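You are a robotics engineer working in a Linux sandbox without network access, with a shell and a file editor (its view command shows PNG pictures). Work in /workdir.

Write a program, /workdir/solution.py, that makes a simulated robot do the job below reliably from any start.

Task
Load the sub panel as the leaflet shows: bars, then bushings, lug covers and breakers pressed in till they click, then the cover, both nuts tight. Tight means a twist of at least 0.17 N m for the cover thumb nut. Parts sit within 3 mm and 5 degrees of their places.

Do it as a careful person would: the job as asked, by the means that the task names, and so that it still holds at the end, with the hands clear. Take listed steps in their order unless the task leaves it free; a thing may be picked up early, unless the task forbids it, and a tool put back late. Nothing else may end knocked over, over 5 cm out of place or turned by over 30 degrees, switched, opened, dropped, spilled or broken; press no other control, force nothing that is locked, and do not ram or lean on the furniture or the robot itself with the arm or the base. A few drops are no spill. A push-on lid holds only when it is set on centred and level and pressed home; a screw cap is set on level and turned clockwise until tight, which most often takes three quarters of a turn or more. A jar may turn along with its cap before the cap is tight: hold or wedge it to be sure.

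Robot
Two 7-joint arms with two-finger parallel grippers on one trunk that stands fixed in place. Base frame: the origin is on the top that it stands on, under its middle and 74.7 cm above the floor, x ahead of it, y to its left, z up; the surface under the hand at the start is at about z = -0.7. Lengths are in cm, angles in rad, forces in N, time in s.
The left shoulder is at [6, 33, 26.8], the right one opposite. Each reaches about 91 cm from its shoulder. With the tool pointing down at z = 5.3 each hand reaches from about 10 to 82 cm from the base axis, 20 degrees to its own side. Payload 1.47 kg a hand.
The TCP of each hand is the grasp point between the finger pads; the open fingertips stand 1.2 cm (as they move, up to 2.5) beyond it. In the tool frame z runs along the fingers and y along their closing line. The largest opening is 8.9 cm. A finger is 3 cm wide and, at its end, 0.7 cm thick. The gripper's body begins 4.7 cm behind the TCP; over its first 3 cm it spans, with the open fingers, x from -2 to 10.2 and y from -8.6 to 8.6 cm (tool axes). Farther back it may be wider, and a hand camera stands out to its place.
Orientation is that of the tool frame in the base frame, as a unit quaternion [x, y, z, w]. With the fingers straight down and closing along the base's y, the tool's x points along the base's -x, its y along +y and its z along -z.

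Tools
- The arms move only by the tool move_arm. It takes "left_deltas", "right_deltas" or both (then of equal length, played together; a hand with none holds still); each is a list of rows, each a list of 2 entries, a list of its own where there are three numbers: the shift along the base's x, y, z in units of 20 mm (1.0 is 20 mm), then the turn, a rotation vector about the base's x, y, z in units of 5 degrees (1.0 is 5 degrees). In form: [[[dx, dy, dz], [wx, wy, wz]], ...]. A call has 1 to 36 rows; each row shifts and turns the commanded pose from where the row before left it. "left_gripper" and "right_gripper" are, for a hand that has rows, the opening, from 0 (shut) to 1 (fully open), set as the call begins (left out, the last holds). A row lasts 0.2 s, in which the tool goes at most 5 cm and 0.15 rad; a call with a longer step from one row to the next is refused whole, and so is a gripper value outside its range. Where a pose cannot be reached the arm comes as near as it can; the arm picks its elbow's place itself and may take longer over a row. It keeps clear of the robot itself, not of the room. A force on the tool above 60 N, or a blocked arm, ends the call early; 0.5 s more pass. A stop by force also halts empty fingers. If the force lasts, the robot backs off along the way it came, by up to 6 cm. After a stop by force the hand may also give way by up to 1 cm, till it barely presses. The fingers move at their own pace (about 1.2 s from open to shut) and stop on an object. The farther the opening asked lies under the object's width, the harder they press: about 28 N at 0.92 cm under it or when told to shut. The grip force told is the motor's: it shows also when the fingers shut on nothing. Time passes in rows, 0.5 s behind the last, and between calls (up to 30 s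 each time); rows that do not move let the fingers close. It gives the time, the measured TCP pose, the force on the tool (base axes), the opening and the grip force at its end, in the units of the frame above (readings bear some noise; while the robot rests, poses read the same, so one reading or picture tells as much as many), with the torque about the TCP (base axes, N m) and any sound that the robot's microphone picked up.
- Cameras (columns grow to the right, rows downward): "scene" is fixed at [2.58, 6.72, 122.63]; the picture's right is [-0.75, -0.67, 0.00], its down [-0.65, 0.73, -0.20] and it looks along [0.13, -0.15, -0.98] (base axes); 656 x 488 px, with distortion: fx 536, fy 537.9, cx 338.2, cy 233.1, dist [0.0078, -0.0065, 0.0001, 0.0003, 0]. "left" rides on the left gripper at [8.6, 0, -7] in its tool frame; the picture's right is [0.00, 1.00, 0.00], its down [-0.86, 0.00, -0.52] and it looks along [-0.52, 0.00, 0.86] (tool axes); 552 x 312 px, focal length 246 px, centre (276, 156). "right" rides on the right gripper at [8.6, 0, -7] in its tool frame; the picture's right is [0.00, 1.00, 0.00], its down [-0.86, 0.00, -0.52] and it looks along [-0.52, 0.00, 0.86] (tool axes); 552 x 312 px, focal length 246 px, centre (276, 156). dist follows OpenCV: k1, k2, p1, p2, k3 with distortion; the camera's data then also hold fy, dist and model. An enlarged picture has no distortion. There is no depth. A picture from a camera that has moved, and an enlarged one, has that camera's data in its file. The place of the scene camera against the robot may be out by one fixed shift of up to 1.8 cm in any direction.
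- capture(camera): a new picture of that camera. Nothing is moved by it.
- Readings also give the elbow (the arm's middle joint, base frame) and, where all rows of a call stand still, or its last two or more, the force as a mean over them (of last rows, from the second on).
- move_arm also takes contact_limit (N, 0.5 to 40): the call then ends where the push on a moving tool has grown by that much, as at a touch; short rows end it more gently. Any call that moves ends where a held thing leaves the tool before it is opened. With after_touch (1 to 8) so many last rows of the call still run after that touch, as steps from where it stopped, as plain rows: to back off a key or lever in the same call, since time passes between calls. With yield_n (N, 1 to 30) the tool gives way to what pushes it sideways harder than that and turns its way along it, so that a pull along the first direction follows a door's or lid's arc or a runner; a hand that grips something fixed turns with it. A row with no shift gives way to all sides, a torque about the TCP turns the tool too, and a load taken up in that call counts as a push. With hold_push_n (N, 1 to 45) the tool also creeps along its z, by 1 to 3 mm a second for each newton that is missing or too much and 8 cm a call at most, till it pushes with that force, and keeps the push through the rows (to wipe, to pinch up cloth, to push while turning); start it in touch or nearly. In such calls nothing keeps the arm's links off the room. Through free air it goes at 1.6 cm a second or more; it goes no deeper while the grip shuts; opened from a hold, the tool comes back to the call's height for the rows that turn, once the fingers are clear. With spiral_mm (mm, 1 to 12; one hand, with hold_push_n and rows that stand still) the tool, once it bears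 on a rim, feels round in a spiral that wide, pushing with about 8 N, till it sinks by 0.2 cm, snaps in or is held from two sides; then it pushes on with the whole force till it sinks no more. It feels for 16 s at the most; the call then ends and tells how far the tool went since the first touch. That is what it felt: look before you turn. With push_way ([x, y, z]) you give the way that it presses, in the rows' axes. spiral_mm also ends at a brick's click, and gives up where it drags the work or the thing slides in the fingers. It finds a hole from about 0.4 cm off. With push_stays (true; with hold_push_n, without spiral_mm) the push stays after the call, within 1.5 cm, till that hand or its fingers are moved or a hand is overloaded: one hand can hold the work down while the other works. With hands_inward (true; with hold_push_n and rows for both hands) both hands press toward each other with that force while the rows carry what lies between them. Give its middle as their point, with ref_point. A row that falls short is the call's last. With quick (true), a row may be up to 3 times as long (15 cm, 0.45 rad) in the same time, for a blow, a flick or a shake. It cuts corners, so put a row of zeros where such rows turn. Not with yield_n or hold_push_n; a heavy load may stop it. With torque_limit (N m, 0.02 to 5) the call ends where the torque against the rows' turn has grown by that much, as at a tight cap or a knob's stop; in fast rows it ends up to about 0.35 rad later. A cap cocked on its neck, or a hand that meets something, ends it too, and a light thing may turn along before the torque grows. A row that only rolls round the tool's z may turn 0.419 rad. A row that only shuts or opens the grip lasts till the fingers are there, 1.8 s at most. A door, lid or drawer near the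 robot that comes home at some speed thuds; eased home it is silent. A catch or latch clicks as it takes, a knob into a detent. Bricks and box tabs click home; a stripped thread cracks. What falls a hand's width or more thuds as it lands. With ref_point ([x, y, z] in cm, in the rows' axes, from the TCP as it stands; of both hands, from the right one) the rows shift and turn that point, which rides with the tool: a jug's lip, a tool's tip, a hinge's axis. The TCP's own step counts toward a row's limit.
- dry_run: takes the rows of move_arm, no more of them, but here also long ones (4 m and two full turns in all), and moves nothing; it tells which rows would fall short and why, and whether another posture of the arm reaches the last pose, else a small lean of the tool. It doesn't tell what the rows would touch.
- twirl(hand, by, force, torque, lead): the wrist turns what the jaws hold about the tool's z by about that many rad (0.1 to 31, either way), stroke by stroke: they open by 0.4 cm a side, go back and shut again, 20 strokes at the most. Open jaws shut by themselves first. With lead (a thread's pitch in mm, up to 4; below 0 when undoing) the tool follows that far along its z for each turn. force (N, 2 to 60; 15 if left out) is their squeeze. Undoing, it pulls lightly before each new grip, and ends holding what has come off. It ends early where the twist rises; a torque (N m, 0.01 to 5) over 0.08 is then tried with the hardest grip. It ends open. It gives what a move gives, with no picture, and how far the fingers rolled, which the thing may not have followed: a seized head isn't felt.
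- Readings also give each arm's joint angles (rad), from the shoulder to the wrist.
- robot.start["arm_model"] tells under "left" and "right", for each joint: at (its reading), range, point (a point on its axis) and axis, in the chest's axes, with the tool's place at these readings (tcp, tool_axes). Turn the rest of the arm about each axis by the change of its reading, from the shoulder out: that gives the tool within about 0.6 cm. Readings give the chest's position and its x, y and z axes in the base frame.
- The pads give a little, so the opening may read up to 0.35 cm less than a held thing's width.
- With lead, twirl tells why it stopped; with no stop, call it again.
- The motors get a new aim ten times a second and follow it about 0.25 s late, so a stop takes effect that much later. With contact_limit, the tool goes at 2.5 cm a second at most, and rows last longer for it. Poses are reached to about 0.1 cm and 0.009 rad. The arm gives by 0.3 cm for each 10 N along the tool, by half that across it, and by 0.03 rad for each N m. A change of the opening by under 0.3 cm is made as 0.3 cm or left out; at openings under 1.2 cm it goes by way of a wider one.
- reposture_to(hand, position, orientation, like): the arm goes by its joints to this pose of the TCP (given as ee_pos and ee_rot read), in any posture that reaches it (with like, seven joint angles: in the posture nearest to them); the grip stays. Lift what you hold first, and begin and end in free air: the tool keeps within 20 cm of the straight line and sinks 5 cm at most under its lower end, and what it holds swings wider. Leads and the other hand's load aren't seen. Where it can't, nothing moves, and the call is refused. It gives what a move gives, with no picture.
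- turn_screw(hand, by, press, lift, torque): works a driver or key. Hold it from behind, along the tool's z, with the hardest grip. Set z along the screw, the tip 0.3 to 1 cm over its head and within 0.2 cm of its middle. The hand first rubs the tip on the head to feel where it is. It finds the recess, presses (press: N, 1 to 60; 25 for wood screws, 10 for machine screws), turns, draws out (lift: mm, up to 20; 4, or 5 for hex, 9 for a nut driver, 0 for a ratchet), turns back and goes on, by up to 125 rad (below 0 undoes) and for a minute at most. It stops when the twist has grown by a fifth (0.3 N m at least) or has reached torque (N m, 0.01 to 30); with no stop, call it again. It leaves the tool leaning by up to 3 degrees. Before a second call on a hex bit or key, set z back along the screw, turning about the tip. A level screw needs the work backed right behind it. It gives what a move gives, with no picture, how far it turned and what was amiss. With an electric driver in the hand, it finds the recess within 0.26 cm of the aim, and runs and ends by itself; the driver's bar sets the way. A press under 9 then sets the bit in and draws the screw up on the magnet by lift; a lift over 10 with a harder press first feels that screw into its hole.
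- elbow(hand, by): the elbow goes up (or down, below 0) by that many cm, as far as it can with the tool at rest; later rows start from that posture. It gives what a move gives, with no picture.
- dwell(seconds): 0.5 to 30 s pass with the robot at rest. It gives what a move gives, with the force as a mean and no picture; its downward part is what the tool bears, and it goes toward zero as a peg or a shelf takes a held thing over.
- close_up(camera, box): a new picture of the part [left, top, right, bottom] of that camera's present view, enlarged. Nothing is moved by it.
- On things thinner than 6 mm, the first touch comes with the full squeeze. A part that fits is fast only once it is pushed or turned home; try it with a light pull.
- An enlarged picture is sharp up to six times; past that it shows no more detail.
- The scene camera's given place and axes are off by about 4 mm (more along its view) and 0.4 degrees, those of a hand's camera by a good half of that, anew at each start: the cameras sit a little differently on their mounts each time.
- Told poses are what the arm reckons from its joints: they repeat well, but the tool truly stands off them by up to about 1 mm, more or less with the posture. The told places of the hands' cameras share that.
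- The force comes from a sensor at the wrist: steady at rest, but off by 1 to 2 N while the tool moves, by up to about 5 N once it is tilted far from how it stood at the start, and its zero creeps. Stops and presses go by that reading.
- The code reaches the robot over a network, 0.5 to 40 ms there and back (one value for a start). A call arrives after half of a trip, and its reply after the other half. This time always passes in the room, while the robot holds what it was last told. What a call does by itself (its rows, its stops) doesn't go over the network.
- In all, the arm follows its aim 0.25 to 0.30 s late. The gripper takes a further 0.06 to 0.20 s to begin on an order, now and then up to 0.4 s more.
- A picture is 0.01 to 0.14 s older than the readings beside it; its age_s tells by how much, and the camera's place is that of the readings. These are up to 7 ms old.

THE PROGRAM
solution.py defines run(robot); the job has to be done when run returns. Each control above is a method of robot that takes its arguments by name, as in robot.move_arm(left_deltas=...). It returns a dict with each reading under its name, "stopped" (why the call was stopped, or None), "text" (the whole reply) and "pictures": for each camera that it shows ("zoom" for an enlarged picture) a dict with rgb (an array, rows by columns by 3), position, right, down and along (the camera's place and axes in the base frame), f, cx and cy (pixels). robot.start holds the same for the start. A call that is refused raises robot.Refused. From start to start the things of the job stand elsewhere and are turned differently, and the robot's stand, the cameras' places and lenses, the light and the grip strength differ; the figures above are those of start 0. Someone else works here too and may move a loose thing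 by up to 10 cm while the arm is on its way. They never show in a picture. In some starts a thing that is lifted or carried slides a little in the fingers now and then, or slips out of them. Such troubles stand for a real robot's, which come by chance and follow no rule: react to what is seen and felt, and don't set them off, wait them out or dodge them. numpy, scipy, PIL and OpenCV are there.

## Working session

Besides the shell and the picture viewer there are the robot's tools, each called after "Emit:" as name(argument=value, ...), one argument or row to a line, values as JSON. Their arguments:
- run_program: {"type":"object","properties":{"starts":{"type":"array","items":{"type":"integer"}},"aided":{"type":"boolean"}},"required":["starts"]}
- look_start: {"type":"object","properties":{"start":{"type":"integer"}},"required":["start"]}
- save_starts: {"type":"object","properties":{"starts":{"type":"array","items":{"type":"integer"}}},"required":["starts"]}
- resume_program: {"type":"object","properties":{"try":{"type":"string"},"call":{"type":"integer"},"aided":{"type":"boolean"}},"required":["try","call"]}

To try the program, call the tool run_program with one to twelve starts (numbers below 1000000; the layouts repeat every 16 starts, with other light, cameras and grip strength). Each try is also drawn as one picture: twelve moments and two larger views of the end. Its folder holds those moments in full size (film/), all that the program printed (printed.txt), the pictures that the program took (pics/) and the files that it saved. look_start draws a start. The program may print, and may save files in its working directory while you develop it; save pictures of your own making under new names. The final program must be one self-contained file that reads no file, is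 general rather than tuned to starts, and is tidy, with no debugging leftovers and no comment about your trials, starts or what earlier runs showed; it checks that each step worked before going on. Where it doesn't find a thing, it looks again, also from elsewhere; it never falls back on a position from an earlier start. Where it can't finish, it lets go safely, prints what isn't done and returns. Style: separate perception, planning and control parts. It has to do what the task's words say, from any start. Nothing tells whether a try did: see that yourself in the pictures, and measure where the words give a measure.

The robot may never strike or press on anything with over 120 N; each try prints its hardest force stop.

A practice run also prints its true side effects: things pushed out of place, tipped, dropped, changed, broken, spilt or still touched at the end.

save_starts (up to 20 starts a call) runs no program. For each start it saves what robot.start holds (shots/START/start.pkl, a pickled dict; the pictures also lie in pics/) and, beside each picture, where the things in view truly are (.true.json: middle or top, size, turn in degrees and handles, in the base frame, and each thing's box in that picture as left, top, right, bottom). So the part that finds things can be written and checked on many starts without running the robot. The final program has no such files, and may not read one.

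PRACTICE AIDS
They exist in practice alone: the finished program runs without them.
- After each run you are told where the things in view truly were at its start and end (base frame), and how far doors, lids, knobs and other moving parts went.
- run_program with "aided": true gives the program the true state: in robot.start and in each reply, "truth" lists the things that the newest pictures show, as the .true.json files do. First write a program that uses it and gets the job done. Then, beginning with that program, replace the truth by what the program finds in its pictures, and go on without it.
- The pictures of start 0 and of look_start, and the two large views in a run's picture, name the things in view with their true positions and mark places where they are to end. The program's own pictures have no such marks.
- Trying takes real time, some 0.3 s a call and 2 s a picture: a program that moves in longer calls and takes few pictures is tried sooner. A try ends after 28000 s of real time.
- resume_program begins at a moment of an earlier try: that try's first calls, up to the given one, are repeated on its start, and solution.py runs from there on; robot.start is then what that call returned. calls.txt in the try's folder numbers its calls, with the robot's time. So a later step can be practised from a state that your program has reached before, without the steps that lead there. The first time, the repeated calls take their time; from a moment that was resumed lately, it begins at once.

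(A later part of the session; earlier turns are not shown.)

```bash
cd /workdir && cat src/f_control.py src/g_skills.py
```

```text
# =============================================================================
# Control: the hands and their cameras
# =============================================================================

GIVE = np.array([0.017, 0.017, 0.033])  # how far the arm yields, in cm to the newton
THREAD_PITCH = 0.1
TIGHT = 0.24    # N m, with a margin over the 0.17 that is asked for


class Rig:
    """The link to the robot, with its newest readings."""

    def __init__(self, robot):
        self.robot, self.reading, self.clicks = robot, robot.start, 0
        self.hands = {name: Hand(self, name) for name in ("left", "right")}

    def call(self, tool, **arguments):
        try:
            reply = getattr(self.robot, tool)(**arguments)
        except self.robot.Refused as refusal:
            raise Refusal(f"{tool} was refused: {refusal}") from None
        if "left_ee_pos" in reply:
            self.reading = reply
        self.clicks += any(line.startswith("heard") and ("snap" in line or "click" in line)
                           for line in reply["text"].splitlines())
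        if "left the tool" in (reply.get("stopped") or ""):
            raise Lost("the part slipped out of the fingers")
        return reply

    def other(self, hand):
        return next(h for h in self.hands.values() if h is not hand)


class Hand:
    """One arm with its gripper and camera."""

    def __init__(self, rig, name):
        self.rig, self.name = rig, name
        self.chain = Chain(rig.reading, name)
        self.lens = Lens()

    def read(self, what):
        return np.array(self.rig.reading[f"{self.name}_{what}"], float)

    @property
    def pose(self):
        pose = shift(*self.read("ee_pos"))
        pose[:3, :3] = Rotation.from_quat(self.read("ee_rot")).as_matrix()
        return pose

    @property
    def posture(self):
        return self.read("joint angles")

    @property
    def opening(self):
        return float(self.read("opening"))

    @property
    def height(self):
        return self.read("ee_pos")[2]

    @property
    def force(self):
        return self.read("wrist_force")

    @property
    def holding(self):
        return self.read("grip_force") > 8 and self.opening > 0.4

    def play(self, steps, opening=None, **options):
        """Run rows given as shifts in cm and rotation vectors in rad."""
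        rows = [[(step[:3] / 2).tolist(), (np.degrees(step[3:]) / 5).tolist()] for step in steps]
        options[f"{self.name}_deltas"] = rows
        if opening is not None:
            options[f"{self.name}_gripper"] = float(np.clip(opening / OPEN, 0, 1))
        return self.rig.call("move_arm", **options)

    def advance(self, goal, pace, **options):
        """Go straight to a pose, at most pace cm a row; tell why it stopped short, if it did."""
        step = gap(self.pose, goal)
        count = int(max(length(step[:3]) / pace, length(step[3:]) / 0.14)) + 1
        for first in range(0, count, 36):
            stopped = self.play([step / count] * min(36, count - first), **options)["stopped"]
            if stopped:
                return stopped
        return None

    def glide(self, goal, pace=2.0):
        """Go straight to a pose through free air."""
        stopped = self.advance(goal, pace)
        if stopped:
            raise Trouble(f"the {self.name} arm was stopped: {stopped}")

    def align(self, goal):
        """Go to a pose, and make up for what the arm stays off it."""
        for _ in range(3):
            if length(gap(self.pose, goal)[:2]) > 0.03 or abs(gap(self.pose, goal)[2]) > 0.1:
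                self.advance(goal, 0.3, contact_limit=8.0)

    def feel(self, goal, limit=6.0, pace=0.15):
        """Go slowly toward a pose till something is in the way; tell how far short it ended."""
        self.advance(goal, pace, contact_limit=limit)
        return self.height - goal[2, 3]

    def bear(self, push, idle):
        """One step toward pushing straight down with a force, and giving way sideways.

        Idle is the force reading in free air. Tells the load that the tool then bears.
        """
        steps = np.zeros((3, 6))
        steps[0, :3] = (self.force - idle - (0, 0, push)) * GIVE
        self.play(steps)
        return self.force - idle

    def sink(self, goal, idle):
        """Bear down lightly while the tool gets nearer to a pose; tell how far short it stays."""
        heights = [np.inf, np.inf, self.height]
        while heights[-3] - heights[-1] > 0.04 and heights[-1] > goal[2, 3]:
            self.bear(4.0, idle)
            heights.append(self.height)
        return heights[-1] - goal[2, 3]

    def spiral(self):
        self.play(np.zeros((6, 6)), hold_push_n=8, spiral_mm=3, push_way=[0, 0, -1])

    def find_way_in(self, goal, lead):
        """Lower the tool lightly toward a pose, and feel round about it till the part goes in.

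        Gives the force reading of the free tool.
        """
        for along in (0, -0.12, 0.12):
            aim = shift(*goal[:2, 0] * along) @ goal
            self.align(raised(aim, lead + 0.3))
            idle = self.force
            self.feel(raised(aim, -0.2), 3.0, 0.06)
            if self.sink(goal, idle) > lead / 2:
                self.spiral()
            if self.sink(goal, idle) < lead / 2 and length(gap(self.pose, goal)[:2]) < 0.55:
                return idle
            self.relax(idle)
            self.glide(raised(self.pose, goal[2, 3] + lead + 0.6 - self.height))
        raise Trouble("the part does not go into its seat")

    def press(self, lowest, idle):
        """Push down harder and harder while the tool is above a height; tell whether something clicked."""
        clicks, load = self.rig.clicks, 0.0
        for _ in range(20):
            if self.rig.clicks == clicks and load < 49 and self.height > lowest:
                load = self.bear(min(load + 8, 53), idle)[2]
        return self.rig.clicks > clicks

    def screw_down(self, goal, thread, width, degrees):
        """Turn a nut down its stud, stroke by stroke; tell whether it got tight at its place.

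        On its way back the hand gives way to the side push that it felt during the stroke.
        """
        start = raised(goal, thread) @ turn("z", -degrees / 2)
        stroke = np.array([0, 0, -THREAD_PITCH, 0, 0, -2 * np.pi]) * degrees / 360
        self.set_opening(width + 1.0)
        back = gap(self.pose, start)
        for count in range(15 * 360 // degrees):
            self.play([back / 12] * 12)
            idle = self.force
            self.set_opening(width - 1.2)
            if not self.holding:
                return False
            gripped, descent = self.force, count * THREAD_PITCH * degrees / 360
            stroke[2] *= descent < thread
            stopped = self.play([stroke / 6] * 6, torque_limit=TIGHT / 2)["stopped"]
            if stopped and self.tighten():
                return descent > thread / 2
            push = (gripped + self.force) / 2 - idle
            self.set_opening(width + 1.0)
            back = gap(self.pose, raised(start, -min(descent, thread)))
            if not stopped:
                back[:2], back[3:] = (push * GIVE / 2)[:2], -stroke[3:]
        return False

    def tighten(self):
        """Twist the gripped nut; tell whether it twice stood up to the full torque."""
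        tries = (self.rig.call("twirl", hand=self.name, by=0.6, lead=10 * THREAD_PITCH, torque=TIGHT)
                 for _ in range(2))
        return all("rose to the torque" in (reply["stopped"] or "") for reply in tries)

    def relax(self, idle):
        for _ in range(5):
            if length(self.force - idle) > 2.5:
                self.bear(0, idle)

    def set_opening(self, opening):
        return self.play([np.zeros(6)], opening)

    def grasp(self, width):
        """Shut the fingers firmly; tell whether they have stopped on something of that width."""
        self.set_opening(max(0.0, width - 1.2))
        return self.holding and abs(self.opening - width + 0.1) < 0.35

    def swing(self, end, start=None):
        """Go by the joints to a posture, in stretches short enough to foresee."""
        start = self.posture if start is None else start
        pose = self.chain.tool(end[None])[0]
        stretch = np.abs((end - start) * SWEEP).max()
        if stretch < 1.0:
            try:
                stopped = self.rig.call(
                    "reposture_to", hand=self.name, position=pose[:3, 3].tolist(), like=end.tolist(),
                    orientation=Rotation.from_matrix(pose[:3, :3]).as_quat().tolist())["stopped"]
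                if stopped:
                    raise Trouble(f"the {self.name} arm was stopped: {stopped}")
                return
            except Refusal:
                if stretch < 0.15:
                    return self.glide(pose)
        self.swing((start + end) / 2, start)
        self.swing(end, (start + end) / 2)

    def picture(self, window=None):
        """A picture of the whole view, or of a window (left, top, right, bottom) of it."""
        if window is None:
            shot = self.rig.call("capture", camera=self.name)["pictures"][self.name]
        else:
            reply = self.rig.call("close_up", camera=self.name, box=[float(w) for w in window])
            shot = reply["pictures"]["zoom"]
        return View(shot, self.lens, self.pose, self.opening, self.posture)

    def tiles(self):
        """Four enlarged pictures that make up the whole view."""
        return [self.picture((x, y, x + 276, y + 156)) for y in (0, 156) for x in (0, 276)]

    def focus(self, shape, margin):
        """An enlarged picture of a shape, with a margin in cm round it."""
        local = moved(inverse(self.pose @ CAMERA), shape.skin(1.0))
        pixels = (276, 156) + 246 * local[:, :2] / np.maximum(local[:, 2:], 2)
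        border = 246 * margin / max(2, local[:, 2].mean())
        low, high = (np.clip(p, 0, (552, 312)) for p in (pixels.min(0) - border, pixels.max(0) + border))
        size = np.array([552, 312]) * max(1 / 6, *((high - low) / (552, 312)))
        corner = np.clip((low + high - size) / 2, 0, (552, 312) - size)
        return self.picture((*corner, *(corner + size)))


# =============================================================================
# Control: skills
# =============================================================================

class Skills:
    """Carries out what the planner chose, and checks it by sight and touch.

    Throughout, held is the pose of the gripped part in the tool's frame.
    """

    def __init__(self, rig, planner, scene):
        self.rig, self.planner, self.scene = rig, planner, scene

    def travel(self, hand, posture, part=None, held=None):
        """Bring an arm to a posture by a clear way, above anything that may lie about unseen."""
        load = Shape() if held is None else part.kind.shape.at(held)
        space = self.planner.space(hand, part, self.rig.other(hand).posture, headroom=4.5)
        for stop in space.route(hand.posture, posture, cargo_points(hand.opening, load)):
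            hand.swing(stop)

    def park(self, hand):
        if np.abs(hand.posture - PARKED).max() > 0.1:
            self.travel(hand, PARKED)

    def go(self, hand, posture):
        """Bring an empty hand to a posture, with the other arm out of its way."""
        self.park(self.rig.other(hand))
        self.travel(hand, posture)

    def look_from(self, hand, posture, subject=None):
        """One enlarged view of a subject, or else views of all that shows from a posture."""
        self.go(hand, posture)
        if hand.opening < OPEN - 0.1:
            hand.set_opening(OPEN)
        return hand.tiles() if subject is None else [hand.focus(subject, 0.5)]

    def look_around(self, hand, stations, subject=None):
        """Views from each (eye, target) station that the hand's camera can be brought to."""
        views = []
        for eye, target in stations:
            posture = self.planner.viewpoint(hand, eye, target)
            if posture is not None:
                with suppress(NoWay):
                    views += self.look_from(hand, posture, subject)
        return views

    def approach(self, move, short=0.0):
        """Bring the fingers down to the part by sight, or to a height short of it."""
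        hand, part, pose, kind = move.hand, move.part, move.take.pose, move.part.kind
        blockers = self.scene.around(part)
        views = [hand.focus(kind.shape.at(pose), 2.0)]
        self.scene.correct(part, *recognise(kind, pose, views[0], blockers))
        if part.kind is not kind or length(gap(pose, part.pose) * (1, 1, 1, 5, 5, 5)) > 1.2:
            raise Trouble(f"the {kind.name} lies otherwise than was thought")
        for start, end in ((RISE, RISE / 2), (RISE / 2, short)):
            tool = part.pose @ move.grip.tool
            hand.glide(backed_off(tool, start))
            hand.feel(backed_off(tool, end), pace=0.4)
            if length(gap(hand.pose, backed_off(tool, end)) * (1, 1, 1, 5, 5, 5)) > 0.45:
                self.planner.spurned.append(tool)
                raise Lost(f"the fingers did not get to the {kind.name}")
            views.append(hand.focus(part.shape, 1.0))
            part.pose = pinpoint(kind, part.pose, views, blockers)
        hand.align(backed_off(part.pose @ move.grip.tool, short))

    def hover(self, move):
        """Bring the empty hand over the part, ready to come down on it."""
        move.hand.set_opening(move.take.opening if move.grip.width else 0)
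        try:
            self.go(move.hand, move.take.posture)
        except NoWay:
            self.planner.spurned.append(move.take.pose @ move.grip.tool)
            raise

    def pick(self, move):
        """Grip and lift the part; give how it is held."""
        hand, grip, part = move.hand, move.grip, move.part
        self.hover(move)
        try:
            self.approach(move)
            if grip.settle:
                hand.feel(raised(hand.pose, -grip.settle), 4.0)
            taken = hand.grasp(grip.width)
            view = hand.focus(part.shape, 1.0)
            held = inverse(hand.pose) @ pinpoint(part.kind, part.pose, [view], self.scene.around(part))
            if not (taken and self.lift(move)):
                self.planner.spurned.append(part.pose @ grip.tool)
                raise Lost(f"the {part.kind.name} could not be lifted")
        except Trouble:
            self.let_go(hand, move.take)
            raise
        self.withdraw(hand, move.take)
        return twist(gap(SAME, held @ grip.tool) * (1, 0, 1, 0, 1, 0)) @ inverse(grip.tool)

    def lift(self, move):
        """Draw the gripped part out from under the panel if need be; tell whether it then came up."""
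        hand, way = move.hand, self.planner.way_out(move.part, move.grip)
        if way.any():
            hand.feel(shift(*way) @ hand.pose, 12.0, 0.3)
            move.take.pose = shift(*way) @ move.take.pose
        return hand.feel(backed_off(hand.pose, 2.0), 16.0, 0.3) > -1.0

    def withdraw(self, hand, reach):
        """Back the hand off to the height from which it came down."""
        height = hand.chain.tool(reach.posture[None])[0, 2, 3] - hand.height
        if height > 0.5:
            hand.glide(backed_off(hand.pose, height))

    def let_go(self, hand, reach):
        hand.set_opening(max(reach.opening, hand.opening + 0.4 * hand.holding))
        self.withdraw(hand, reach)

    def set_down(self, move, held, reach):
        """Lower the part till it stands on the table, and let go of it."""
        hand, part, tool = move.hand, move.part, reach.pose @ inverse(held)
        self.travel(hand, reach.posture, part, held)
        hand.glide(backed_off(tool, RISE))
        short = hand.feel(backed_off(tool, 1.5), 5.0, 0.4) + 1.5
        if short < 1.8:
            short = hand.feel(backed_off(tool, -0.5), 4.0) - 0.5
        if short > 1.2 and reach is not move.take:
            self.scene.strays += box(2, 2, (0, 2.5)).at(shift(*tool[:2, 3], self.scene.table))
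            raise Trouble(f"the {part.kind.name} met something above the table")
        part.pose = reach.pose if reach is move.take else self.scene.settled(part.kind, reach.pose)
        self.let_go(hand, reach)

    def hand_over(self, move, held):
        """Pass the part to the other hand in the air; whichever hand ends up empty is parked."""
        giver, taker, part, grip = move.hand, move.then.hand, move.part, move.then.grip
        self.travel(giver, move.leave.posture, part, held)
        part.pose = giver.pose @ held
        taker.set_opening(move.then.take.opening)
        self.travel(taker, move.then.take.posture)
        taker.feel(part.pose @ grip.tool @ shift(z=-2.0), 6.0, 0.4)
        taker.feel(part.pose @ grip.tool, 3.0)
        taken = taker.grasp(grip.width)
        empty = giver if taken else taker
        empty.set_opening((move.take if taken else move.then.take).opening)
        empty.glide(empty.pose @ shift(z=-RISE), 1.0)
        self.park(empty)
        if not taken:
            raise Trouble(f"the other hand did not get hold of the {part.kind.name}")

    def measure(self, hand, part, held, goal):
        """How the part is held and where its seat is, seen from one posture."""
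        scene, shape, pose = self.scene, part.kind.shape, hand.pose @ held
        view = hand.focus(shape.at(pose), 1.0)
        pose, support = find_in_hand(part.kind, pose, view, scene.things(part).near(pose[:3, 3], 20))
        if not hand.holding:
            raise Lost(f"the {part.kind.name} is no longer in the fingers")
        if support < 0.3:
            raise Trouble(f"the {part.kind.name} does not show in the fingers as it should")
        view = hand.focus(shape.at(goal), 5.0)
        panel, support = fit(scene.loaded_panel(), scene.panel, [view], (0.2, 0.2, 0.2, 0, 0, 0),
                             shape.at(pose).grown(0.15), 0.3, 0.25)
        if support > 0.3:
            goal = panel @ inverse(scene.panel) @ goal
        return inverse(hand.pose) @ pose, goal

    def present(self, move, held, seat):
        """Bring the part just over its seat, and measure there."""
        hand, part, seen = move.hand, move.part, held
        place = raised(move.leave.pose, -seat.proud)
        beside = shift(*self.scene.panel[:3, 0] * seat.aside) @ place
        self.travel(hand, move.leave.posture, part, held)
        hand.glide(raised(beside, RISE) @ inverse(held))
        for height in (2.3, 1.0) if part.kind is COVER else (1.0,):
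            if hand.feel(raised(beside, seat.lead + height) @ inverse(seen), 6.0, 0.4) > 0.5:
                raise Trouble(f"the {part.kind.name} met something above its seat")
            seen, goal = self.measure(hand, part, seen, place)
        slip = np.abs(gap(held @ move.grip.tool, seen @ move.grip.tool))
        if slip[0] > 0.5 or slip[4] > 0.12:
            raise Trouble(f"the {part.kind.name} has moved in the fingers")
        return seen, goal

    def insert(self, move, held, seat):
        """Set the held part into its seat, press or screw it home, and let go of it."""
        hand, part, clicks = move.hand, move.part, self.rig.clicks
        seen, goal = self.present(move, held, seat)
        tool = goal @ inverse(seen)
        idle = hand.find_way_in(raised(tool, seat.thread), seat.lead - seat.thread)
        home = (not seat.clicks or self.rig.clicks > clicks
                or hand.press((goal @ move.grip.tool)[2, 3] - 0.3, idle))
        hand.relax(idle)
        if not home and not seat.proud:
            raise Trouble(f"the {part.kind.name} does not click in")
        part.pose = goal
        if seat.thread:
            home = hand.screw_down(goal @ move.grip.tool, seat.thread, move.grip.width,
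                                   move.leave.stroke)
        self.let_go(hand, move.leave)
        if not home and seat.proud:
            hand, home = self.press_home(part)
        self.inspect(hand, part)
        if not home:
            raise Trouble(f"the {part.kind.name} is not home")
        part.seated = True

    def press_home(self, part):
        """Press on a part in its seat; give the hand that did, and whether the part clicked."""
        clicks, moves = self.rig.clicks, self.planner.touches(part, PRESSING)
        if not moves:
            raise Trouble(f"no hand can press on the {part.kind.name}")
        hand, tool = moves[0].hand, part.pose @ moves[0].grip.tool
        self.hover(moves[0])
        try:
            hand.glide(backed_off(tool, RISE - 1))
            hand.feel(backed_off(tool, 1.0), pace=0.4)
            idle = hand.force
            if hand.feel(backed_off(tool, -0.4), 4.0) > 1.2:
                raise Lost(f"the fingertips met something above the {part.kind.name}")
            home = self.rig.clicks > clicks or hand.press(hand.height - 0.8, idle)
            hand.relax(idle)
        finally:
            self.withdraw(hand, moves[0].take)
        return hand, home

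    def drag(self, move):
        """Set the shut fingertips flat on the part, and draw it along the table."""
        hand, part, step = move.hand, move.part, gap(move.take.pose, move.leave.pose)
        self.hover(move)
        try:
            self.approach(move, 0.7)
            idle = hand.force
            hand.feel(raised(hand.pose, -1.2), 3.0, 0.06)
            for _ in range(4):
                hand.bear(4.0, idle)
                hand.play([step / 20] * 5, contact_limit=12.0)
            part.pose = nudged(part.pose, step)
        finally:
            self.withdraw(hand, move.take)

    def inspect(self, hand, part):
        """Make sure by sight that the part has stayed in its seat."""
        view = hand.focus(part.shape, 1.5)
        if not shows_at(part.kind, part.pose, view, self.scene.around(part)):
            raise Lost(f"the {part.kind.name} does not show in its seat")

    def perform(self, move, seat):
        """Make one move; if it fails with the part still in the fingers, put the part back."""
        if not move.grip.width:
            return self.drag(move)
        held = self.pick(move)
        try:
            if move.then:
                self.hand_over(move, held)
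                move, held = replace(move.then, take=move.then.leave), inverse(move.then.grip.tool)
            if move.seats:
                self.insert(move, held, seat)
            else:
                self.set_down(move, held, move.leave)
        except Trouble:
            if move.hand.holding:
                self.planner.spurned.append(move.leave.pose @ move.grip.tool)
            self.withdraw(move.hand, move.leave)
            if move.hand.holding:
                self.set_down(move, held, move.take)
            raise
```

```bash
cd /workdir && cat src/c9_scene.py src/c3_strays.py && cat dev/z1.py dev/harness.py dev/lib.py && cat data/tplan_w10.txt | tail -40
```

```text
# =============================================================================
# Perception: what is known of the work
# =============================================================================

@dataclass(eq=False)
class Part:
    kind: Kind
    pose: np.ndarray
    seated: bool = False

    @property
    def shape(self):
        return self.kind.shape.at(self.pose)

    @property
    def middle(self):
        return (self.pose @ self.kind.middle)[:3, 3]


@dataclass
class Scene:
    """The table with all that is known to be on it."""

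    table: float = -0.6
    top: Shape = None
    panel: np.ndarray = None
    fixtures: Shape = field(default_factory=Shape)
    rest: Shape = field(default_factory=Shape)      # whatever the cover lay on
    strays: Shape = field(default_factory=Shape)    # things seen, but not known for what they are
    parts: list = field(default_factory=list)

    def things(self, but=None):
        """All that stands on the table and is known for what it is, except one part."""
        shapes = [MAST, PLATES, self.fixtures] + [p.shape for p in self.parts if p is not but]
        if self.panel is not None:
            shapes.append((CASE + INSIDE + BATTENS).at(self.panel))
        return union(shapes)

    def around(self, part):
        """What may hide a part from a camera close to it."""
        return self.things(part).near(part.middle, 20)

    def footprints(self):
        """What is known to hide the table."""
        return self.things() + COLUMNS + BULK.at(self.panel)

    def obstacles(self, but=None):
        return self.things(but) + self.rest + self.strays

    def room(self, but=None, headroom=0.0):
        """The obstacles together with the table top and the wall behind it."""
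        return (self.obstacles(but) + box(200, 200, (-50, self.table + headroom))
                + box((75, 200), 200, (0, 200)))

    def is_over_panel(self, point):
        return BULK.cut(FLOOR).at(self.panel).distance(point) < 0

    def ground(self, kind, pose):
        """The table's height by a part; one that lies on it shows that best."""
        lowest = moved(pose, kind.corners)[:, 2].min()
        return lowest if lowest < self.table + 0.3 else self.table

    def settled(self, kind, pose):
        """The pose of a part that has come straight down on the table from a pose."""
        return raised(pose, self.table - moved(pose, kind.corners)[:, 2].min())

    def loaded_panel(self):
        """The panel with its seated parts, in its own frame."""
        return PANEL + union(p.shape for p in self.parts if p.seated).at(inverse(self.panel))

    def missing(self):
        kinds = [seat.kind for seat in SEATS]
        for part in self.parts:
            kinds.remove(part.kind)
        return kinds

    def loose(self, kind):
        return [p for p in self.parts if p.kind is kind and not p.seated]

    def correct(self, part, kind, pose):
        """Note where a part lies. If it was mistaken for another, so was that one for it."""
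        part.pose = pose
        if kind in self.missing():
            part.kind = kind
        elif self.loose(kind):
            self.loose(kind)[0].kind, part.kind = part.kind, kind

    def is_there(self, part, views):
        """Whether the views still show a part where it was, or do not show that place."""
        views = showing(views, part.middle, 7, 250 if part.kind is COVER else 10)
        blockers = self.things(part).near(part.middle, 12)
        return not views or min(judge(part.kind, part.pose, views, blockers, 1)[1:]) > 0.3

    def trays(self):
        """Regions off the table into which a part may fall: thirds of the panel and of the loose cover."""
        frames = [(self.panel, (FLOOR, RIM + 3))] + [(cover.pose, (-1, 4)) for cover in self.loose(COVER)]
        return [box((x - 5, x + 5), 9, heights).at(frame) for frame, heights in frames for x in (-10, 0, 10)]

    def spot(self, kind, region, views):
        """The likeliest part of a kind in a region, however it may lie, and how well it shows."""
        frame, half, _ = next(region.solids())
        room = self.things() + box(200, 200, (-50, self.table))
        pose, support = examine(kind, region, views, room.near(frame[:3, 3], length(half) + kind.radius + 12))
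        normal = pose[:3, np.argmax(np.abs(pose[2, :3]))]
        slope = np.cross(normal * np.sign(normal[2]), UP)
        level = nudged(pose @ kind.middle, np.append(np.zeros(3), slope)) @ inverse(kind.middle)
        is_level = length(moved(level - pose, kind.corners)).max() < 0.2
        return Part(kind, level if is_level else pose), support

    def review(self, views, area):
        """Bring what is known of an area of the table up to date."""
        self.parts[:] = [p for p in self.parts if p.seated or area.distance(p.middle) > -3
                         or self.is_there(p, views)]
        if COVER in self.missing():
            cover = find_cover(TableMap(views, self.table, area.grown(20), 0.5), self.footprints())
            self.parts += [] if cover is None else [Part(COVER, cover)]
        chart = TableMap(views, self.table, area, 0.25)
        wanted = [kind for kind in self.missing() if kind is not COVER]
        self.parts += [Part(*found) for found in find_parts(chart, wanted, self.footprints())]
        self.strays = (chart.unexplained(self.footprints(), self.top)
                       + self.strays[area.distance(self.strays.poses[:, :3, 3]) > -3])
        for cover in self.loose(COVER):
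            self.rest = box(14, 7.5, (-3, -0.1)).at(cover.pose)


# =============================================================================
# Perception: a part that has fallen, and may lie anyhow
# =============================================================================

SIGHTS = Rotation.random(600, 0).as_matrix()[:, 2]


@lru_cache(maxsize=None)
def outlines(kind):
    """For each of the sights: points of the outline about the part's middle, directions, weights."""
    shape, found = kind.shape.at(inverse(kind.middle)), []
    shape = shape[shape.halves.max(1) > 0.3]
    for sight in SIGHTS:
        points, tangents = shape.outline(25 * sight, 0.2)
        some = np.linspace(0, len(points) - 1, 48).astype(int)
        found.append((points[some], tangents[some], len(points) * length(np.cross(tangents[some], sight))))
    points, tangents, weights = (np.array(a, np.float32) for a in zip(*found))
    return points, tangents, weights / weights.sum(1).mean()


def backdrop(view, room, coarseness=4):
    """For each pixel, the point of the known room that it shows."""
    rows, columns = view.rgb.shape[:2]
    rays = 100 * view.rays(np.dstack(np.meshgrid(np.arange(columns), np.arange(rows))))
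    few = rays[coarseness // 2::coarseness, coarseness // 2::coarseness]
    free = room.entry(view.eye, view.eye + few.reshape(-1, 3)).reshape(few.shape[:2])
    return view.eye + rays * cv2.resize(free, (columns, rows))[..., None]


def strange_edges(view, room, width):
    """The view's field of edges, without soft shading and without the edges of known things."""
    slope = length(cv2.morphologyEx(view.smooth, cv2.MORPH_GRADIENT, np.ones((3, 3)))) + 1e-3
    edges = view.edge_field * (3 - 3.3 * cv2.GaussianBlur(slope, (0, 0), 3) / slope).clip(0, 1)[..., None]
    known = np.zeros_like(edges)
    points, tangents = visible_edges(view, room[room.halves.max(1) < 30], SAME, Shape(), 0.08)
    for pixel, (x, y) in zip(*edge_normals(view, points, tangents)):
        cv2.circle(known, np.rint(pixel).astype(int).tolist(), width, (x * x - y * y, 2 * x * y), -1)
    return edges - 0.7 * known * (edges * known).sum(2, keepdims=True).clip(0, 1)


class Witness:
    """A view that is asked about many poses of one part."""

    def __init__(self, view, kind, room, spot):
        self.view, self.kind, self.scale = view, kind, view.scale(spot)
        behind = backdrop(view, room)
        self.depth = np.float32((behind - view.eye) @ view.camera[:3, 2])
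        self.depth[view.covered(view.fingers)] = 0
        few = behind[2::4, 2::4]
        paint = np.max([view.likeness(few.reshape(-1, 3), paint) for paint in kind.paints], 0)
        self.paint = cv2.resize(np.float32(paint).reshape(few.shape[:2]), self.depth.shape[::-1])
        self.edges = strange_edges(view, room, int(0.08 * self.scale) + 1)

    def scores(self, middles, blur):
        """How well the view bears out each pose of the part's middle."""
        width = max(0.6, blur * self.scale)
        edges = cv2.GaussianBlur(self.edges, (0, 0), width) * max(1, 0.6 * width)
        layers = np.dstack([edges, np.minimum(self.paint, 0.4) - 0.3, self.depth])
        local = np.float32(inverse(self.view.camera) @ middles)
        turns, places = np.swapaxes(local[:, :3, :3], 1, 2), local[:, None, :3, 3]
        sights = np.argmin((places @ local[:, :3, :3])[:, 0] @ np.float32(SIGHTS.T), axis=1)
        points, tangents, weights = (a[sights] for a in outlines(self.kind))
        points, tangents = points @ turns + places, tangents @ turns
        flat = points[..., :2] / points[..., 2:]
        x, y = (tangents[..., k] - flat[..., k] * tangents[..., 2] for k in (0, 1))
        pixels = np.float32(self.view.centre) + self.view.focal * flat
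        found = sample(layers, pixels)
        inside = sample(layers, 0.75 * pixels + 0.25 * self.view.project(middles[:, None, :3, 3]))
        along = (found[..., 0] * (y * y - x * x) - found[..., 1] * 2 * x * y) / (x * x + y * y + 1e-9)
        shown = self.view.frames(pixels) & (points[..., 2] < found[..., 3] + 0.5 + blur)
        return (weights * shown * (np.minimum(along, 1) + inside[..., 2] - 0.1)).sum(1)


class Bed:
    """The known things in a region, which a part may lie on but not in."""

    def __init__(self, kind, region, room):
        skin = moved(inverse(kind.middle), kind.shape.skin(0.5))
        self.skin = skin[RANDOM.permutation(len(skin))[:150]]
        self.frame, self.half, _ = next(region.solids())
        reach, cell = self.half + kind.radius, max(0.25, kind.radius / 35)
        self.grid = self.frame @ shift(*-reach) @ np.diag([cell, cell, cell, 1])
        cells = np.moveaxis(np.indices(np.int32(2 * reach / cell) + 2), 0, -1)
        self.room = room.distance(moved(self.grid, cells), 2)

    def misfits(self, middles):
        """How far the part would float, or be sunk in something, at each pose of its middle."""
        cells = np.rint(moved(inverse(self.grid) @ middles, self.skin)).astype(int)
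        cells = cells.clip(0, np.array(self.room.shape) - 1)
        return np.abs(self.room[tuple(np.moveaxis(cells, -1, 0))].min(1))

    def guesses(self):
        """Random poses of the middle at which the part about rests on something."""
        middles = np.tile(SAME, (12000, 1, 1))
        middles[:, :3, :3] = Rotation.random(len(middles), RANDOM).as_matrix()
        middles[:, :3, 3] = moved(self.frame, RANDOM.uniform(-1, 1, (len(middles), 3)) * self.half)
        return middles[np.argsort(self.misfits(middles))[:2000]]


def varied(poses, count):
    """The first so many of the poses, but no more than a tenth of them from any one place."""
    crowds = defaultdict(itertools.count)
    crowding = [next(crowds[tuple(cell)]) for cell in (poses[:, :3, 3] // 1.5).tolist()]
    return poses[np.array(crowding) < count / 10][:count]


def likely_poses(kind, region, views, room, count=8):
    """Poses in any attitude, with the part's middle in a region, that suit the views."""
    bed = Bed(kind, region, room)
    witnesses = [Witness(view, kind, room, bed.frame[:3, 3]) for view in views]
    swing = 1 / np.sqrt((bed.skin ** 2).sum(1).mean() - (bed.skin ** 2).mean(0))

    def scores(middles, blur):
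        return np.concatenate([np.mean([witness.scores(some, blur) for witness in witnesses], 0)
                               - 0.2 * np.maximum(bed.misfits(some) - 0.2 - blur, 0)
                               for some in np.array_split(middles, len(middles) // 5000 + 1)])

    middles = np.concatenate([bed.guesses() for _ in range(int(5 * bed.half.prod() ** 0.5))])
    for blur, keep in zip(np.geomspace(0.16 + 0.06 * kind.radius, 0.08, 3), (1500, 400, 160)):
        middles = varied(middles[np.argsort(-scores(middles, blur))], keep)
        marks = scores(middles, blur)
        for _ in range(24):
            sizes = RANDOM.normal(0, blur, (len(middles), 6)) * RANDOM.uniform(0.2, 1, (len(middles), 1))
            tried = middles @ twist(sizes * (1, 1, 1, *swing))
            better = scores(tried, blur)
            middles[better > marks], marks = tried[better > marks], np.maximum(better, marks)
    found = []
    for middle in middles[np.argsort(-marks)]:
        twins = np.array(kind.lookalikes(middle @ inverse(kind.middle)))
        twins = (twins[:, None] @ kind.spins).reshape(-1, 4, 4)
        if bed.misfits(middle[None])[0] < 0.7 and all(length(gap(twins, pose)).min() > 0.5 for pose in found):
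            found.append(twins[0])
    return found[:count]


def examine(kind, region, views, room):
    """The pose of a part that lies anyhow in a region, and from 0 to 1 how well it shows."""
    def best_of(guesses):
        poses, edges = zip(*[fit(kind.shape, pose, views, (1, 1, 1, 0.3, 0.3, 0.3), room, 0.3)
                             for pose in guesses])
        colours = np.array([paint_match(kind, pose, views, room) for pose in poses])
        marks = merits(kind, poses, views, room) + colours / 2
        return [(poses[k], min(edges[k], colours[k] + 0.3)) for k in np.argsort(-marks)]

    guesses = likely_poses(kind, region, views, room) if views else []
    if not guesses:
        return region.poses[0], 0.0
    return best_of([twin for pose, _, _ in best_of(guesses)[:2] for twin in kind.lookalikes(pose)])[0]


JOB=[None]; LINES=[]; T0=time.time(); _print=print
def tr(*a):
    LINES.append(' '.join(str(x) for x in a)); open('trace.txt','w').write('\n'.join(LINES)+'\n')
def print(*a,**k):
    flush(); tr('**',*a,'c%d s%d'%(CALLS[0],len(SHOTS))); _print(*a,**k)
def f(v,n=2): return '['+' '.join('%.*f'%(n,x) for x in np.ravel(v))+']'
def wrap(owner,name,after,before=None):
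    g=globals() if owner is None else None
    fn=g[name] if g else getattr(owner,name)
    def w(*a,**k):
        c=before(*a,**k) if before else None
        r=fn(*a,**k)
        if after: after(r,c,*a,**k)
        return r
    if g: g[name]=w
    else: setattr(owner,name,w)
LASTFIT=[None]
def _fit(r,c,*a,**k): LASTFIT[0]=r
wrap(None,'fit',_fit)
def _fih(r,c,kind,pose,view,bl):
    a,b=inverse(view.tool)@pose,inverse(view.tool)@r[0]
    tr('  inhand',f(b[:3,3]-a[:3,3]),f(np.degrees(gap(a,b)[3:]),1),'%.2f'%r[1],'s%d'%view.number); SHOTS[view.number]['fits']=[(kind.name,r[0])]; SHOTS[view.number]['prior']=pose
wrap(None,'find_in_hand',_fih)
def _meas(r,c,sk,hand,part,held,goal):
    P=r[1]@inverse(goal)@sk.scene.panel; SHOTS[-1]['fits']=[(part.kind.name,hand.pose@r[0]),('panel',P)]; LINES[-1]+=' panel '+f(gap(goal,r[1])[:3]@hand.pose[:3,:3])+' %.2f'%LASTFIT[0][1]
wrap(Skills,'measure',_meas)
def _rec0(kind,pose,view,bl): SHOTS[view.number]['fits']=[(kind.name,pose)]; SHOTS[view.number]['prior']=pose
def _recog(r,c,kind,pose,view,bl):
    SHOTS[view.number]['fits']=[(r[0].name,r[1])]; g=gap(pose,r[1]); tr('  seen',f(g[:3]),f(np.degrees(g[3:]),0),'s%d'%view.number,'' if r[0] is kind else 'AS '+r[0].name)
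wrap(None,'recognise',_recog,_rec0)
def _pin(r,c,kind,pose,views,bl):
    SHOTS[-1]['fits']=[(kind.name,r)]; LINES[-1]+=' '+f(gap(pose,r)[:3])+'%.2f'%LASTFIT[0][1]
wrap(None,'pinpoint',_pin)
def _shows(r,c,kind,pose,view,bl):
    flush(); SHOTS[-1]['fits']=[(kind.name,LASTFIT[0][0])]; SHOTS[-1]['prior']=pose; m=(pose@kind.middle)[:3,3]
    tr('  shows',r,f(gap(pose,LASTFIT[0][0])[:3]),'%.2f'%LASTFIT[0][1],'s%d'%view.number,[(f(np.array(t['centre'])-m,1),t.get('tilt')) for t in TRUTH[0] if length(np.array(t['centre'])-m)<1.5])
wrap(None,'shows_at',_shows)
GOAL=[np.eye(4)]; BUF=[]
def _fw0(hand,goal,lead): GOAL[0]=goal; BUF.clear()
def flush(*a,**k):
    if BUF: tr('   ',' '.join(BUF)[:900]); BUF.clear()
wrap(Hand,'find_way_in',lambda *a:BUF.append('|'),_fw0)
def _bear(r,c,hand,push,idle):
    d=gap(GOAL[0],hand.pose)[:3]; BUF.append('%.2f/%.0f%s%s'%(d[2],r[2],'(%.0f)'%length(r[:2]) if length(r[:2])>4 else '','!' if hand.rig.clicks>c else ''))
wrap(Hand,'bear',_bear,lambda hand,*a:hand.rig.clicks)
def _feel(r,c,hand,goal,limit=6,pace=0):
    if limit==3.0:
        d=gap(GOAL[0],hand.pose)[:3]; BUF.append('[%.2f,%.2f>%.2f]'%(*d[:2]@GOAL[0][:2,:2],d[2]))
wrap(Hand,'feel',_feel)
TRUTH=[[]]
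def _tr(r,c,rig,tool,**k):
    if 'truth' in r: TRUTH[0]=r['truth']
    if tool=='twirl': BUF.append('twirl:%s/%s'%(r.get('fingers rolled'),(r['stopped'] or 'None')[:28]))
    for l in r['text'].splitlines():
        if l.startswith('heard') and 'snap' not in l: flush(); tr('  ',l,'c%d'%CALLS[0])
wrap(Rig,'call',_tr)
def _pic(r,c,*a): SHOTS[-1]['truth']=TRUTH[0]
wrap(Hand,'picture',_pic)
def _perf0(sk,m,seat):
    flush(); t=m.take.pose@m.grip.tool; pickle.dump(state(JOB[0]),open('ck_%d.pkl'%CALLS[0],'wb'))
    tr(m.part.kind.name,m.hand.name,'SEAT' if m.seats else 'PASS' if m.then else 'to '+f(m.leave.pose[:2,3],0)+'up%.0f'%m.leave.pose[2,2],'from',f(m.part.middle,1),'up%.1f'%m.part.pose[2,2],'w%.1f tilt%.0f cost%.0f'%(m.grip.width,np.degrees(np.arccos(-t[2,2].clip(-1,1))),m.cost),'c%d t%.0f'%(CALLS[0],time.time()-T0))
wrap(Skills,'perform',flush,_perf0)
def _sp(r,c,hand):
    d=gap(GOAL[0],hand.pose)[:3]; BUF.append('spiral[%.2f,%.2f>%.2f]'%(*d[:2]@GOAL[0][:2,:2],d[2]))
wrap(Hand,'spiral',_sp)
wrap(Skills,'press_home',None,lambda *a:BUF.append('FINGERTIP'))
wrap(Hand,'screw_down',lambda r,c,hand,goal,*w:BUF.append('screwed %s strokes %d z%.2f'%(r,(CALLS[0]-c)//4,hand.height-goal[2,3])),lambda *a:CALLS[0])
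def _rv0(S,views,area):
    if S.top is not None: pickle.dump(dict(state(JOB[0]),views=[v.number for v in views],area=vars(area)),open('rv_%d.pkl'%CALLS[0],'wb'))
    return list(S.parts)
def _rv(r,c,S,views,area):
    tr('  review',f(area.poses[0,:2,3],0),'c%d t%.0f'%(CALLS[0],time.time()-T0),'gone',[p.kind.name for p in c if p not in S.parts],'new',[p.kind.name+f(p.middle,1)+'up%.1f'%p.pose[2,2] for p in S.parts if p not in c] if c else '','missing',[k.name for k in S.missing()],'strays',len(S.strays.poses))
wrap(Scene,'review',_rv,_rv0)
def _spot0(S,kind,region,views): pickle.dump(dict(state(JOB[0]),views=[v.number for v in views],area=vars(region),kind=kind.name),open('rv_%d.pkl'%CALLS[0],'wb'))
def _spot(r,c,S,kind,region,views):
    p=r[0]
    for v in views: SHOTS[v.number]['fits']=[(kind.name,p.pose)]
    tr('  spot',f(region.poses[0,:3,3],0),f(region.halves[0,:1],0),'c%d s%d+%d t%.0f'%(CALLS[0],views[0].number if views else 0,len(views),time.time()-T0),f(p.middle,1),'tilt%.0f sup%.2f'%(np.degrees(np.arccos(p.pose[2,2].clip(-1,1))),r[1]),[(t['name'][-9:],t.get('tilt')) for t in TRUTH[0] if length(np.array(t['centre'])-p.middle)<0.8])
wrap(Scene,'spot',_spot,_spot0)
def _ji(r,c,job,robot): JOB[0]=job; START[0]=START[0] or robot.start
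wrap(Job,'__init__',_ji)
def _srch(job,place): tr('  search',f(place,1))
wrap(Job,'search',None,_srch)
_run=run
def run(robot):
    try:
        _run(robot); job=JOB[0]; P=job.scene.panel
        for h in job.hands:
            q=job.planner.viewpoint(h,P[:3,3]+(0,0,38),P[:3,3]+(0,0,9)) if P is not None else None
            if q is not None: job.skills.go(h,q); cv2.imwrite('end.png',h.focus(CASE.at(P),2).rgb[...,::-1]); job.stand_back(); break
    finally: flush(); tr('end c%d t%.0f sim%.0f'%(CALLS[0],time.time()-T0,JOB[0].rig.reading['time'])); finish()
def resume(robot,ck):
    job=begin(robot,ck); to_do=list(SEATS)[sum(p.seated for p in job.scene.parts):]
    try:
        while to_do: job.install(to_do[0]); to_do.pop(0)
        print('done')
    except Trouble as e: print('FAILED',e)
    finally: flush(); finish()
    job.stand_back()
# ---- dev harness
import pickle, time, os, re
np.set_printoptions(precision=2,suppress=True,linewidth=170)
K={s.kind.name:s.kind for s in SEATS}
SHOTS=[]; CALLS=[0]; VERBOSE=[False]; LOGF=[]
_vinit=View.__init__
def _rec(self,shot,lens,tool,opening,posture=None):
    _vinit(self,shot,lens,tool,opening,posture); self.number=len(SHOTS)
    SHOTS.append(dict(shot=dict(shot),fix=lens.fix,table=lens.table,grey=lens.grey,tool=tool,opening=opening,call=CALLS[0]))
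View.__init__=_rec
_call=Rig.call
def _logged(self,tool,**a):
    try: r=_call(self,tool,**a)
    except Trouble as e:
        CALLS[0]+=1; LOGF.append('%d %s %s\n   %s'%(CALLS[0],tool,{k:v for k,v in a.items() if 'deltas' not in k},self.reading.get('text','')+'\nstopped RAISED '+str(e))); raise
    CALLS[0]+=1
    LOGF.append('%d %s %s\n   %s'%(CALLS[0],tool,{k:v for k,v in a.items() if 'deltas' not in k},r['text']))
    return r
Rig.call=_logged
def p6(T): return np.r_[T[:3,3],np.degrees(Rotation.from_matrix(T[:3,:3]).as_rotvec())]
def state(job):
    S=job.scene
    return dict(start={k:v for k,v in START[0].items() if k!='pictures'},lens={h.name:vars(h.lens) for h in job.hands},table=S.table,top=vars(S.top),panel=S.panel,
      fixtures=vars(S.fixtures),strays=vars(S.strays),rest=vars(S.rest),parts=[(p.kind.name,p.pose,p.seated) for p in S.parts],call=CALLS[0])
def checkpoint(job,name):
    pickle.dump(state(job),open('ck_%s.pkl'%name,'wb')); print('checkpoint',name,'call',CALLS[0],'t %.0f'%job.rig.reading['time'])
START=[None]
def begin(robot,ck=None):
    if ck is None:
        START[0]=robot.start; return Job(robot)
    d=pickle.load(open(ck,'rb')); now=robot.start; START[0]=d['start']
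    class Proxy:
        start=d['start']
        def __getattr__(s,n): return getattr(robot,n)
    job=Job(Proxy()); CALLS[0]=d['call']
    job.rig.reading=now if 'left_ee_pos' in now else robot.dwell(seconds=0.5)
    for h in job.hands: vars(h.lens).update(d['lens'][h.name])
    S=job.scene; S.table,S.top,S.panel=d['table'],Shape(**d['top']),d['panel']
    S.fixtures=Shape(**d['fixtures']); S.strays=Shape(**d['strays']); S.rest=Shape(**d.get('rest',{})); S.parts[:]=[Part(K[n],T,s) for n,T,s in d['parts']]
    return job
def finish(first=0):
    pickle.dump(SHOTS[first:],open('shots.pkl','wb')); open('log.txt','w').write('\n'.join(LOGF))
def brief(job,hand,tag=''):
    r=job.rig.reading; t=r['text']
    print(tag,'F',np.array(r[hand.name+'_wrist_force']),'open',r[hand.name+'_opening'],'stop:',r['stopped'],'| sound:',r.get('sound'))
import sys,glob,pickle,time,json
sys.path.insert(0,'/workdir'); sys.path.insert(0,'/workdir/dev')
for _f in sorted(glob.glob('/workdir/src/[a-z]*.py')):
    exec(compile(open(_f).read(),_f,'exec'),globals())
from mont import mont
np.set_printoptions(precision=3,suppress=True,linewidth=170)
def load(f): return pickle.load(open(f,'rb'))
def tool_of(st,h):
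    T=shift(*st[h+'_ee_pos']); T[:3,:3]=Rotation.from_quat(st[h+'_ee_rot']).as_matrix(); return T
def views_of(L,fixes):
    out=[]
    for p in L:
        h=p['cam']; v=View(p,fixes[h],tool_of(p['st'],h),p['st'][h+'_opening']); v.tag=p.get('tag'); v.hand=h; v.st=p['st']; out.append(v)
    return out
def overlay(v,items,blockers=Shape(),s=2,spacing=0.25,crop=None):
    im=cv2.resize(v.rgb,None,fx=s,fy=s,interpolation=cv2.INTER_CUBIC)
    for shape,pose in items:
        p,t=visible_edges(v,shape,pose,blockers,spacing)
        if not len(p): continue
        uv,n=edge_normals(v,moved(pose,p),t@pose[:3,:3].T)
        m,c=nearest_edges(v,uv,n,2)
        for q,mm,cc in zip(uv,m,c):
            x,y=((q+0.5)*s-0.5).round().astype(int)
            cv2.circle(im,(int(x),int(y)),1,(0,255,0) if abs(mm)<1 and cc>0.5 else (255,0,255),-1)
    return im
def p6(T): return np.r_[T[:3,3],np.degrees(Rotation.from_matrix(T[:3,:3]).as_rotvec())]

def survey(s):
    fx={'left':Lens(),'right':Lens()}
    V=views_of(load(f'/workdir/data/survey{s}.pkl'),fx)
    for l in fx.values(): l.learn_colours([v for v in V if v.tag=='survey'])
    tr={(t['name'],tuple(t['centre'])):t for v in V for t in v.st.get('truth',[])}
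    return V,fx,list(tr.values())
def shots(run):
    out=[]; import re
    hands={int(a):b for a,b in re.findall(r"\n(\d+) (?:close_up|capture) \{'camera': '(\w+)'",'\n'+open(glob.glob(f'/workdir/runs/{run}*/log.txt')[0]).read())}
    for d in load(glob.glob(f'/workdir/runs/{run}*/shots.pkl')[0]):
        l=Lens(); l.fix,l.table,l.grey=d['fix'],d['table'],d['grey']; v=View(d['shot'],l,d['tool'],d['opening']); v.call=d['call']; v.opening=d['opening']; v.hand=hands.get(d['call']); v.truth=d.get('truth',[]); v.d=d; v.number=len(out); out.append(v)
    return out
K={s.kind.name:s.kind for s in SEATS}
def scene_ck(f):
    d=load(f); S=Scene(d['table'],Shape(**d['top']),d['panel'],Shape(**d['fixtures']),Shape(**d.get('rest',{})),Shape(**d['strays']),[Part(K[n],T,s) for n,T,s in d['parts']]); return S
def rect(v,pose,z,xr,yr,ppc=60):
    x,y=np.meshgrid(np.arange(*xr,1/ppc),np.arange(yr[1],yr[0],-1/ppc))
    return sample(v.rgb,v.project(moved(pose,np.stack([x,y,0*x+z],-1).reshape(-1,3))).reshape(*x.shape,2))
def planner_ck(run,n):
    f=sorted(glob.glob(f"/workdir/runs/{run}*/[cr][kv]_{n}.pkl"))[0]; S=scene_ck(f)
    class R: start=load(f)['start']
    rig=Rig(R); return S,rig,Planner(list(rig.hands.values()),S)
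def reading_at(run,n,rig):
    import re
    t=open(glob.glob(f'/workdir/runs/{run}*/log.txt')[0]).read(); r=dict(rig.reading)
    for blk in re.split(r'\n(?=\d+ [a-z_]+ \{)',t):
        if int(blk.split()[0])<=n:
            for k,v in re.findall(r'\n((?:left|right)_[a-z_ ]+): ([\[\d].*)',blk): r[k]=json.loads(v)
    rig.reading=r
18 y15 t180 neu:R9|gro:R9|bus:R12|bus:R14|lug:L11|lug:R(w2t15)11 R8|60:R(w8t60)7 R7|20:L(w8t30)8 R9|15:R(w8t45)7 R7|30:L(w8t30)8 R4|GFI:R(w8t30)18 R7|15:R(w8t45)6 L(w8t30)8 L7|cov:!!no hand can ge|thu:L(w3t45)10 L9|thu:!!no hand can ge
21 y14 t110 neu:L10|gro:R9|bus:L8|bus:L15|lug:L10|lug:R8|60:R(w8t45)6 R5|20:L(w6t15)6 R(w8t45)6 R7|15:L(w6t0)6 R(w8t45)7 R7|30:L(w8t60)9 L5|GFI:R(w8t45)7 R7|15:R(w8t45)6 L(w8t30)8 L7|cov:<nut r w3 18 to [12. 18.]>L(w5t5)9|thu:R11|thu:L(w3t7)11 L6
24 y-24 t31 neu:R13|gro:R15|bus:R14|bus:L(w3t30)12 L15|lug:L8|lug:R(w2t8)11 L6|60:R(w8t30)7 R8|20:R(w8t30)8 R12|15:R12|30:R(w8t45)6 R12|GFI:R(w8t45)7 R15|15:R(w8t45)7 R14|cov:R(w5t4)10|thu:R5|thu:R16
27 y-17 t48 neu:R10|gro:R26|bus:L10|bus:L11|lug:R8|lug:R6|60:L(w6t15)9 L(w8t45)6 L4|20:R(w8t30)7 R9|15:R(w8t45)6 R10|30:R(w8t0)8 R(w8t45)6 R8|GFI:R(w8t45)8 R13|15:R(w8t45)7 R13|cov:R(w5t7)12|thu:L6|thu:L(w3t8)10 L9
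28 y-7 t73 neu:R10|gro:R10|bus:L10|bus:R13|lug:L8|lug:R8|60:L(w8t15)8 L(w8t45)7 L4|20:L(w8t45)17 L7|15:R(w8t45)8 R7|30:L(w8t0)6 L(w8t45)6 L4|GFI:R(w4t60)11 R8|15:R(w8t45)10 R11|cov:L(w5t5)9|thu:R6|thu:L(w3t8)13 L8
29 y-24 t44 neu:R11|gro:R18|bus:R14|bus:L(w3t8)11 L13|lug:L9|lug:R10|60:R(w8t45)6 R7|20:R(w8t30)10 R11|15:R(w8t45)6 R11|30:R(w8t45)5 R(w8t45)6 R8|GFI:R(w8t45)10 R11|15:R(w8t45)16 R13|cov:R(w5t12)11|thu:R5|thu:R11
30 y13 t23 neu:L10|gro:R10|bus:L8|bus:R12|lug:R10|lug:L17|60:R(w8t45)6 R5|20:R(w8t45)8 R10|15:R(w8t30)7 R7|30:R(w8t30)10 R5|GFI:R(w8t30)9 L7|15:R(w8t30)10 R7|cov:L(w5t8)12|thu:L7|thu:L11
31 y19 t75 neu:R10|gro:R9|bus:L9|bus:L16|lug:L14|lug:L12|60:R(w8t30)10 R5|20:L(w8t30)10 R8|15:L(w8t30)7 L12|30:L(w8t0)4 L(w8t45)7 R5|GFI:L(w8t60)8 R7|15:L(w8t0)5 R(w8t45)6 R7|cov:L(w5t7)16|thu:L19|thu:L(w3t15)9 L9
17 y-8 t59 neu:R9|gro:R14|bus:L9|bus:L12|lug:L(w2t22)7 L7|lug:R(w2t15)11 R7|60:R(w8t45)11 R4|20:L(w8t45)10 L7|15:R(w8t45)7 R9|30:L(w8t15)7 L(w8t45)6 L5|GFI:L(w8t30)8 L8|15:R(w8t45)5 L(w8t30)12 L8|cov:R(w5t6)11|thu:L5|thu:R11
25 y13 t66 neu:R(w1t0)11 R9|gro:R9|bus:R8|bus:R11|lug:R9|lug:R8|60:R(w8t30)7 R4|20:L(w8t15)6 R(w8t45)7 R8|15:R(w8t60)8 R7|30:R(w8t60)9 R4|GFI:R(w8t60)14 L7|15:R(w8t0)10 L(w8t45)7 L7|cov:L(w5t8)9|thu:R8|thu:L6
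26 y2 t55 neu:R9|gro:L11|bus:R8|bus:L10|lug:L7|lug:R(w2t8)8 R7|60:R(w8t45)5 L(w8t45)8 L4|20:L(w8t15)8 L(w8t60)9 L9|15:L10|30:R(w8t45)6 R6|GFI:R(w8t45)6 R7|15:R(w8t45)9 R9|cov:L(w5t11)10|thu:L6|thu:L8
16 y-3 t51 neu:R9|gro:R10|bus:L8|bus:R12|lug:L7|lug:L(w2t45)12 L8|60:R(w8t30)12 R(w8t45)6 R4|20:R(w8t45)6 R(w8t45)8 R10|15:R(w8t45)6 R7|30:R(w8t45)7 R4|GFI:R(w8t30)14 R9|15:R(w8t45)8 R8|cov:L(w5t8)12|thu:R6|thu:L(w3t8)13 L7
19 y25 t99 neu:L12|gro:R10|bus:L8|bus:L19|lug:L12|lug:L22|60:L(w8t45)7 L9|20:L(w8t0)6 L(w8t30)10 R9|15:L(w8t30)7 R8|30:L(w6t0)7 L(w8t45)7 R5|GFI:R(w8t30)12 R7|15:L(w8t0)4 L(w8t45)7 R7|cov:L(w5t7)11|thu:L7|thu:L10
20 y0 t58 neu:R12|gro:R9|bus:L8|bus:L10|lug:L8|lug:R7|60:L(w6t0)10 L(w8t45)6 L4|20:L(w8t0)8 L(w8t30)8 L7|15:R(w8t30)11 R7|30:R(w8t45)7 R4|GFI:R(w8t45)7 R9|15:L(w8t30)10 L8|cov:L(w5t11)10|thu:L6|?
22 y-15 t79 neu:R9|gro:R13|bus:R11|bus:R15|lug:L8|lug:L6|60:R(w8t60)7 R4|20:L(w8t0)5 L(w8t45)12 L7|15:R(w4t60)11 R9|30:L(w8t45)12 L4|GFI:R(w8t30)7 R12|15:R(w8t45)7 R(w8t30)8 R12|cov:L(w5t10)10|thu:R5|thu:L9
23 y-1 t104 neu:R13|gro:R9|bus:R8|bus:L(w3t45)10 L10|lug:R8|lug:R(w2t8)10 R7|60:L(w8t15)6 L(w8t60)8 L6|20:L(w8t30)12 L8|15:R(w8t45)6 R7|30:L(w8t30)9 L6|GFI:R(w8t30)7 R7|15:R(w8t0)7 R(w8t45)7 R7|cov:L(w5t10)10|thu:L6|thu:L(w3t0)10 L7
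```

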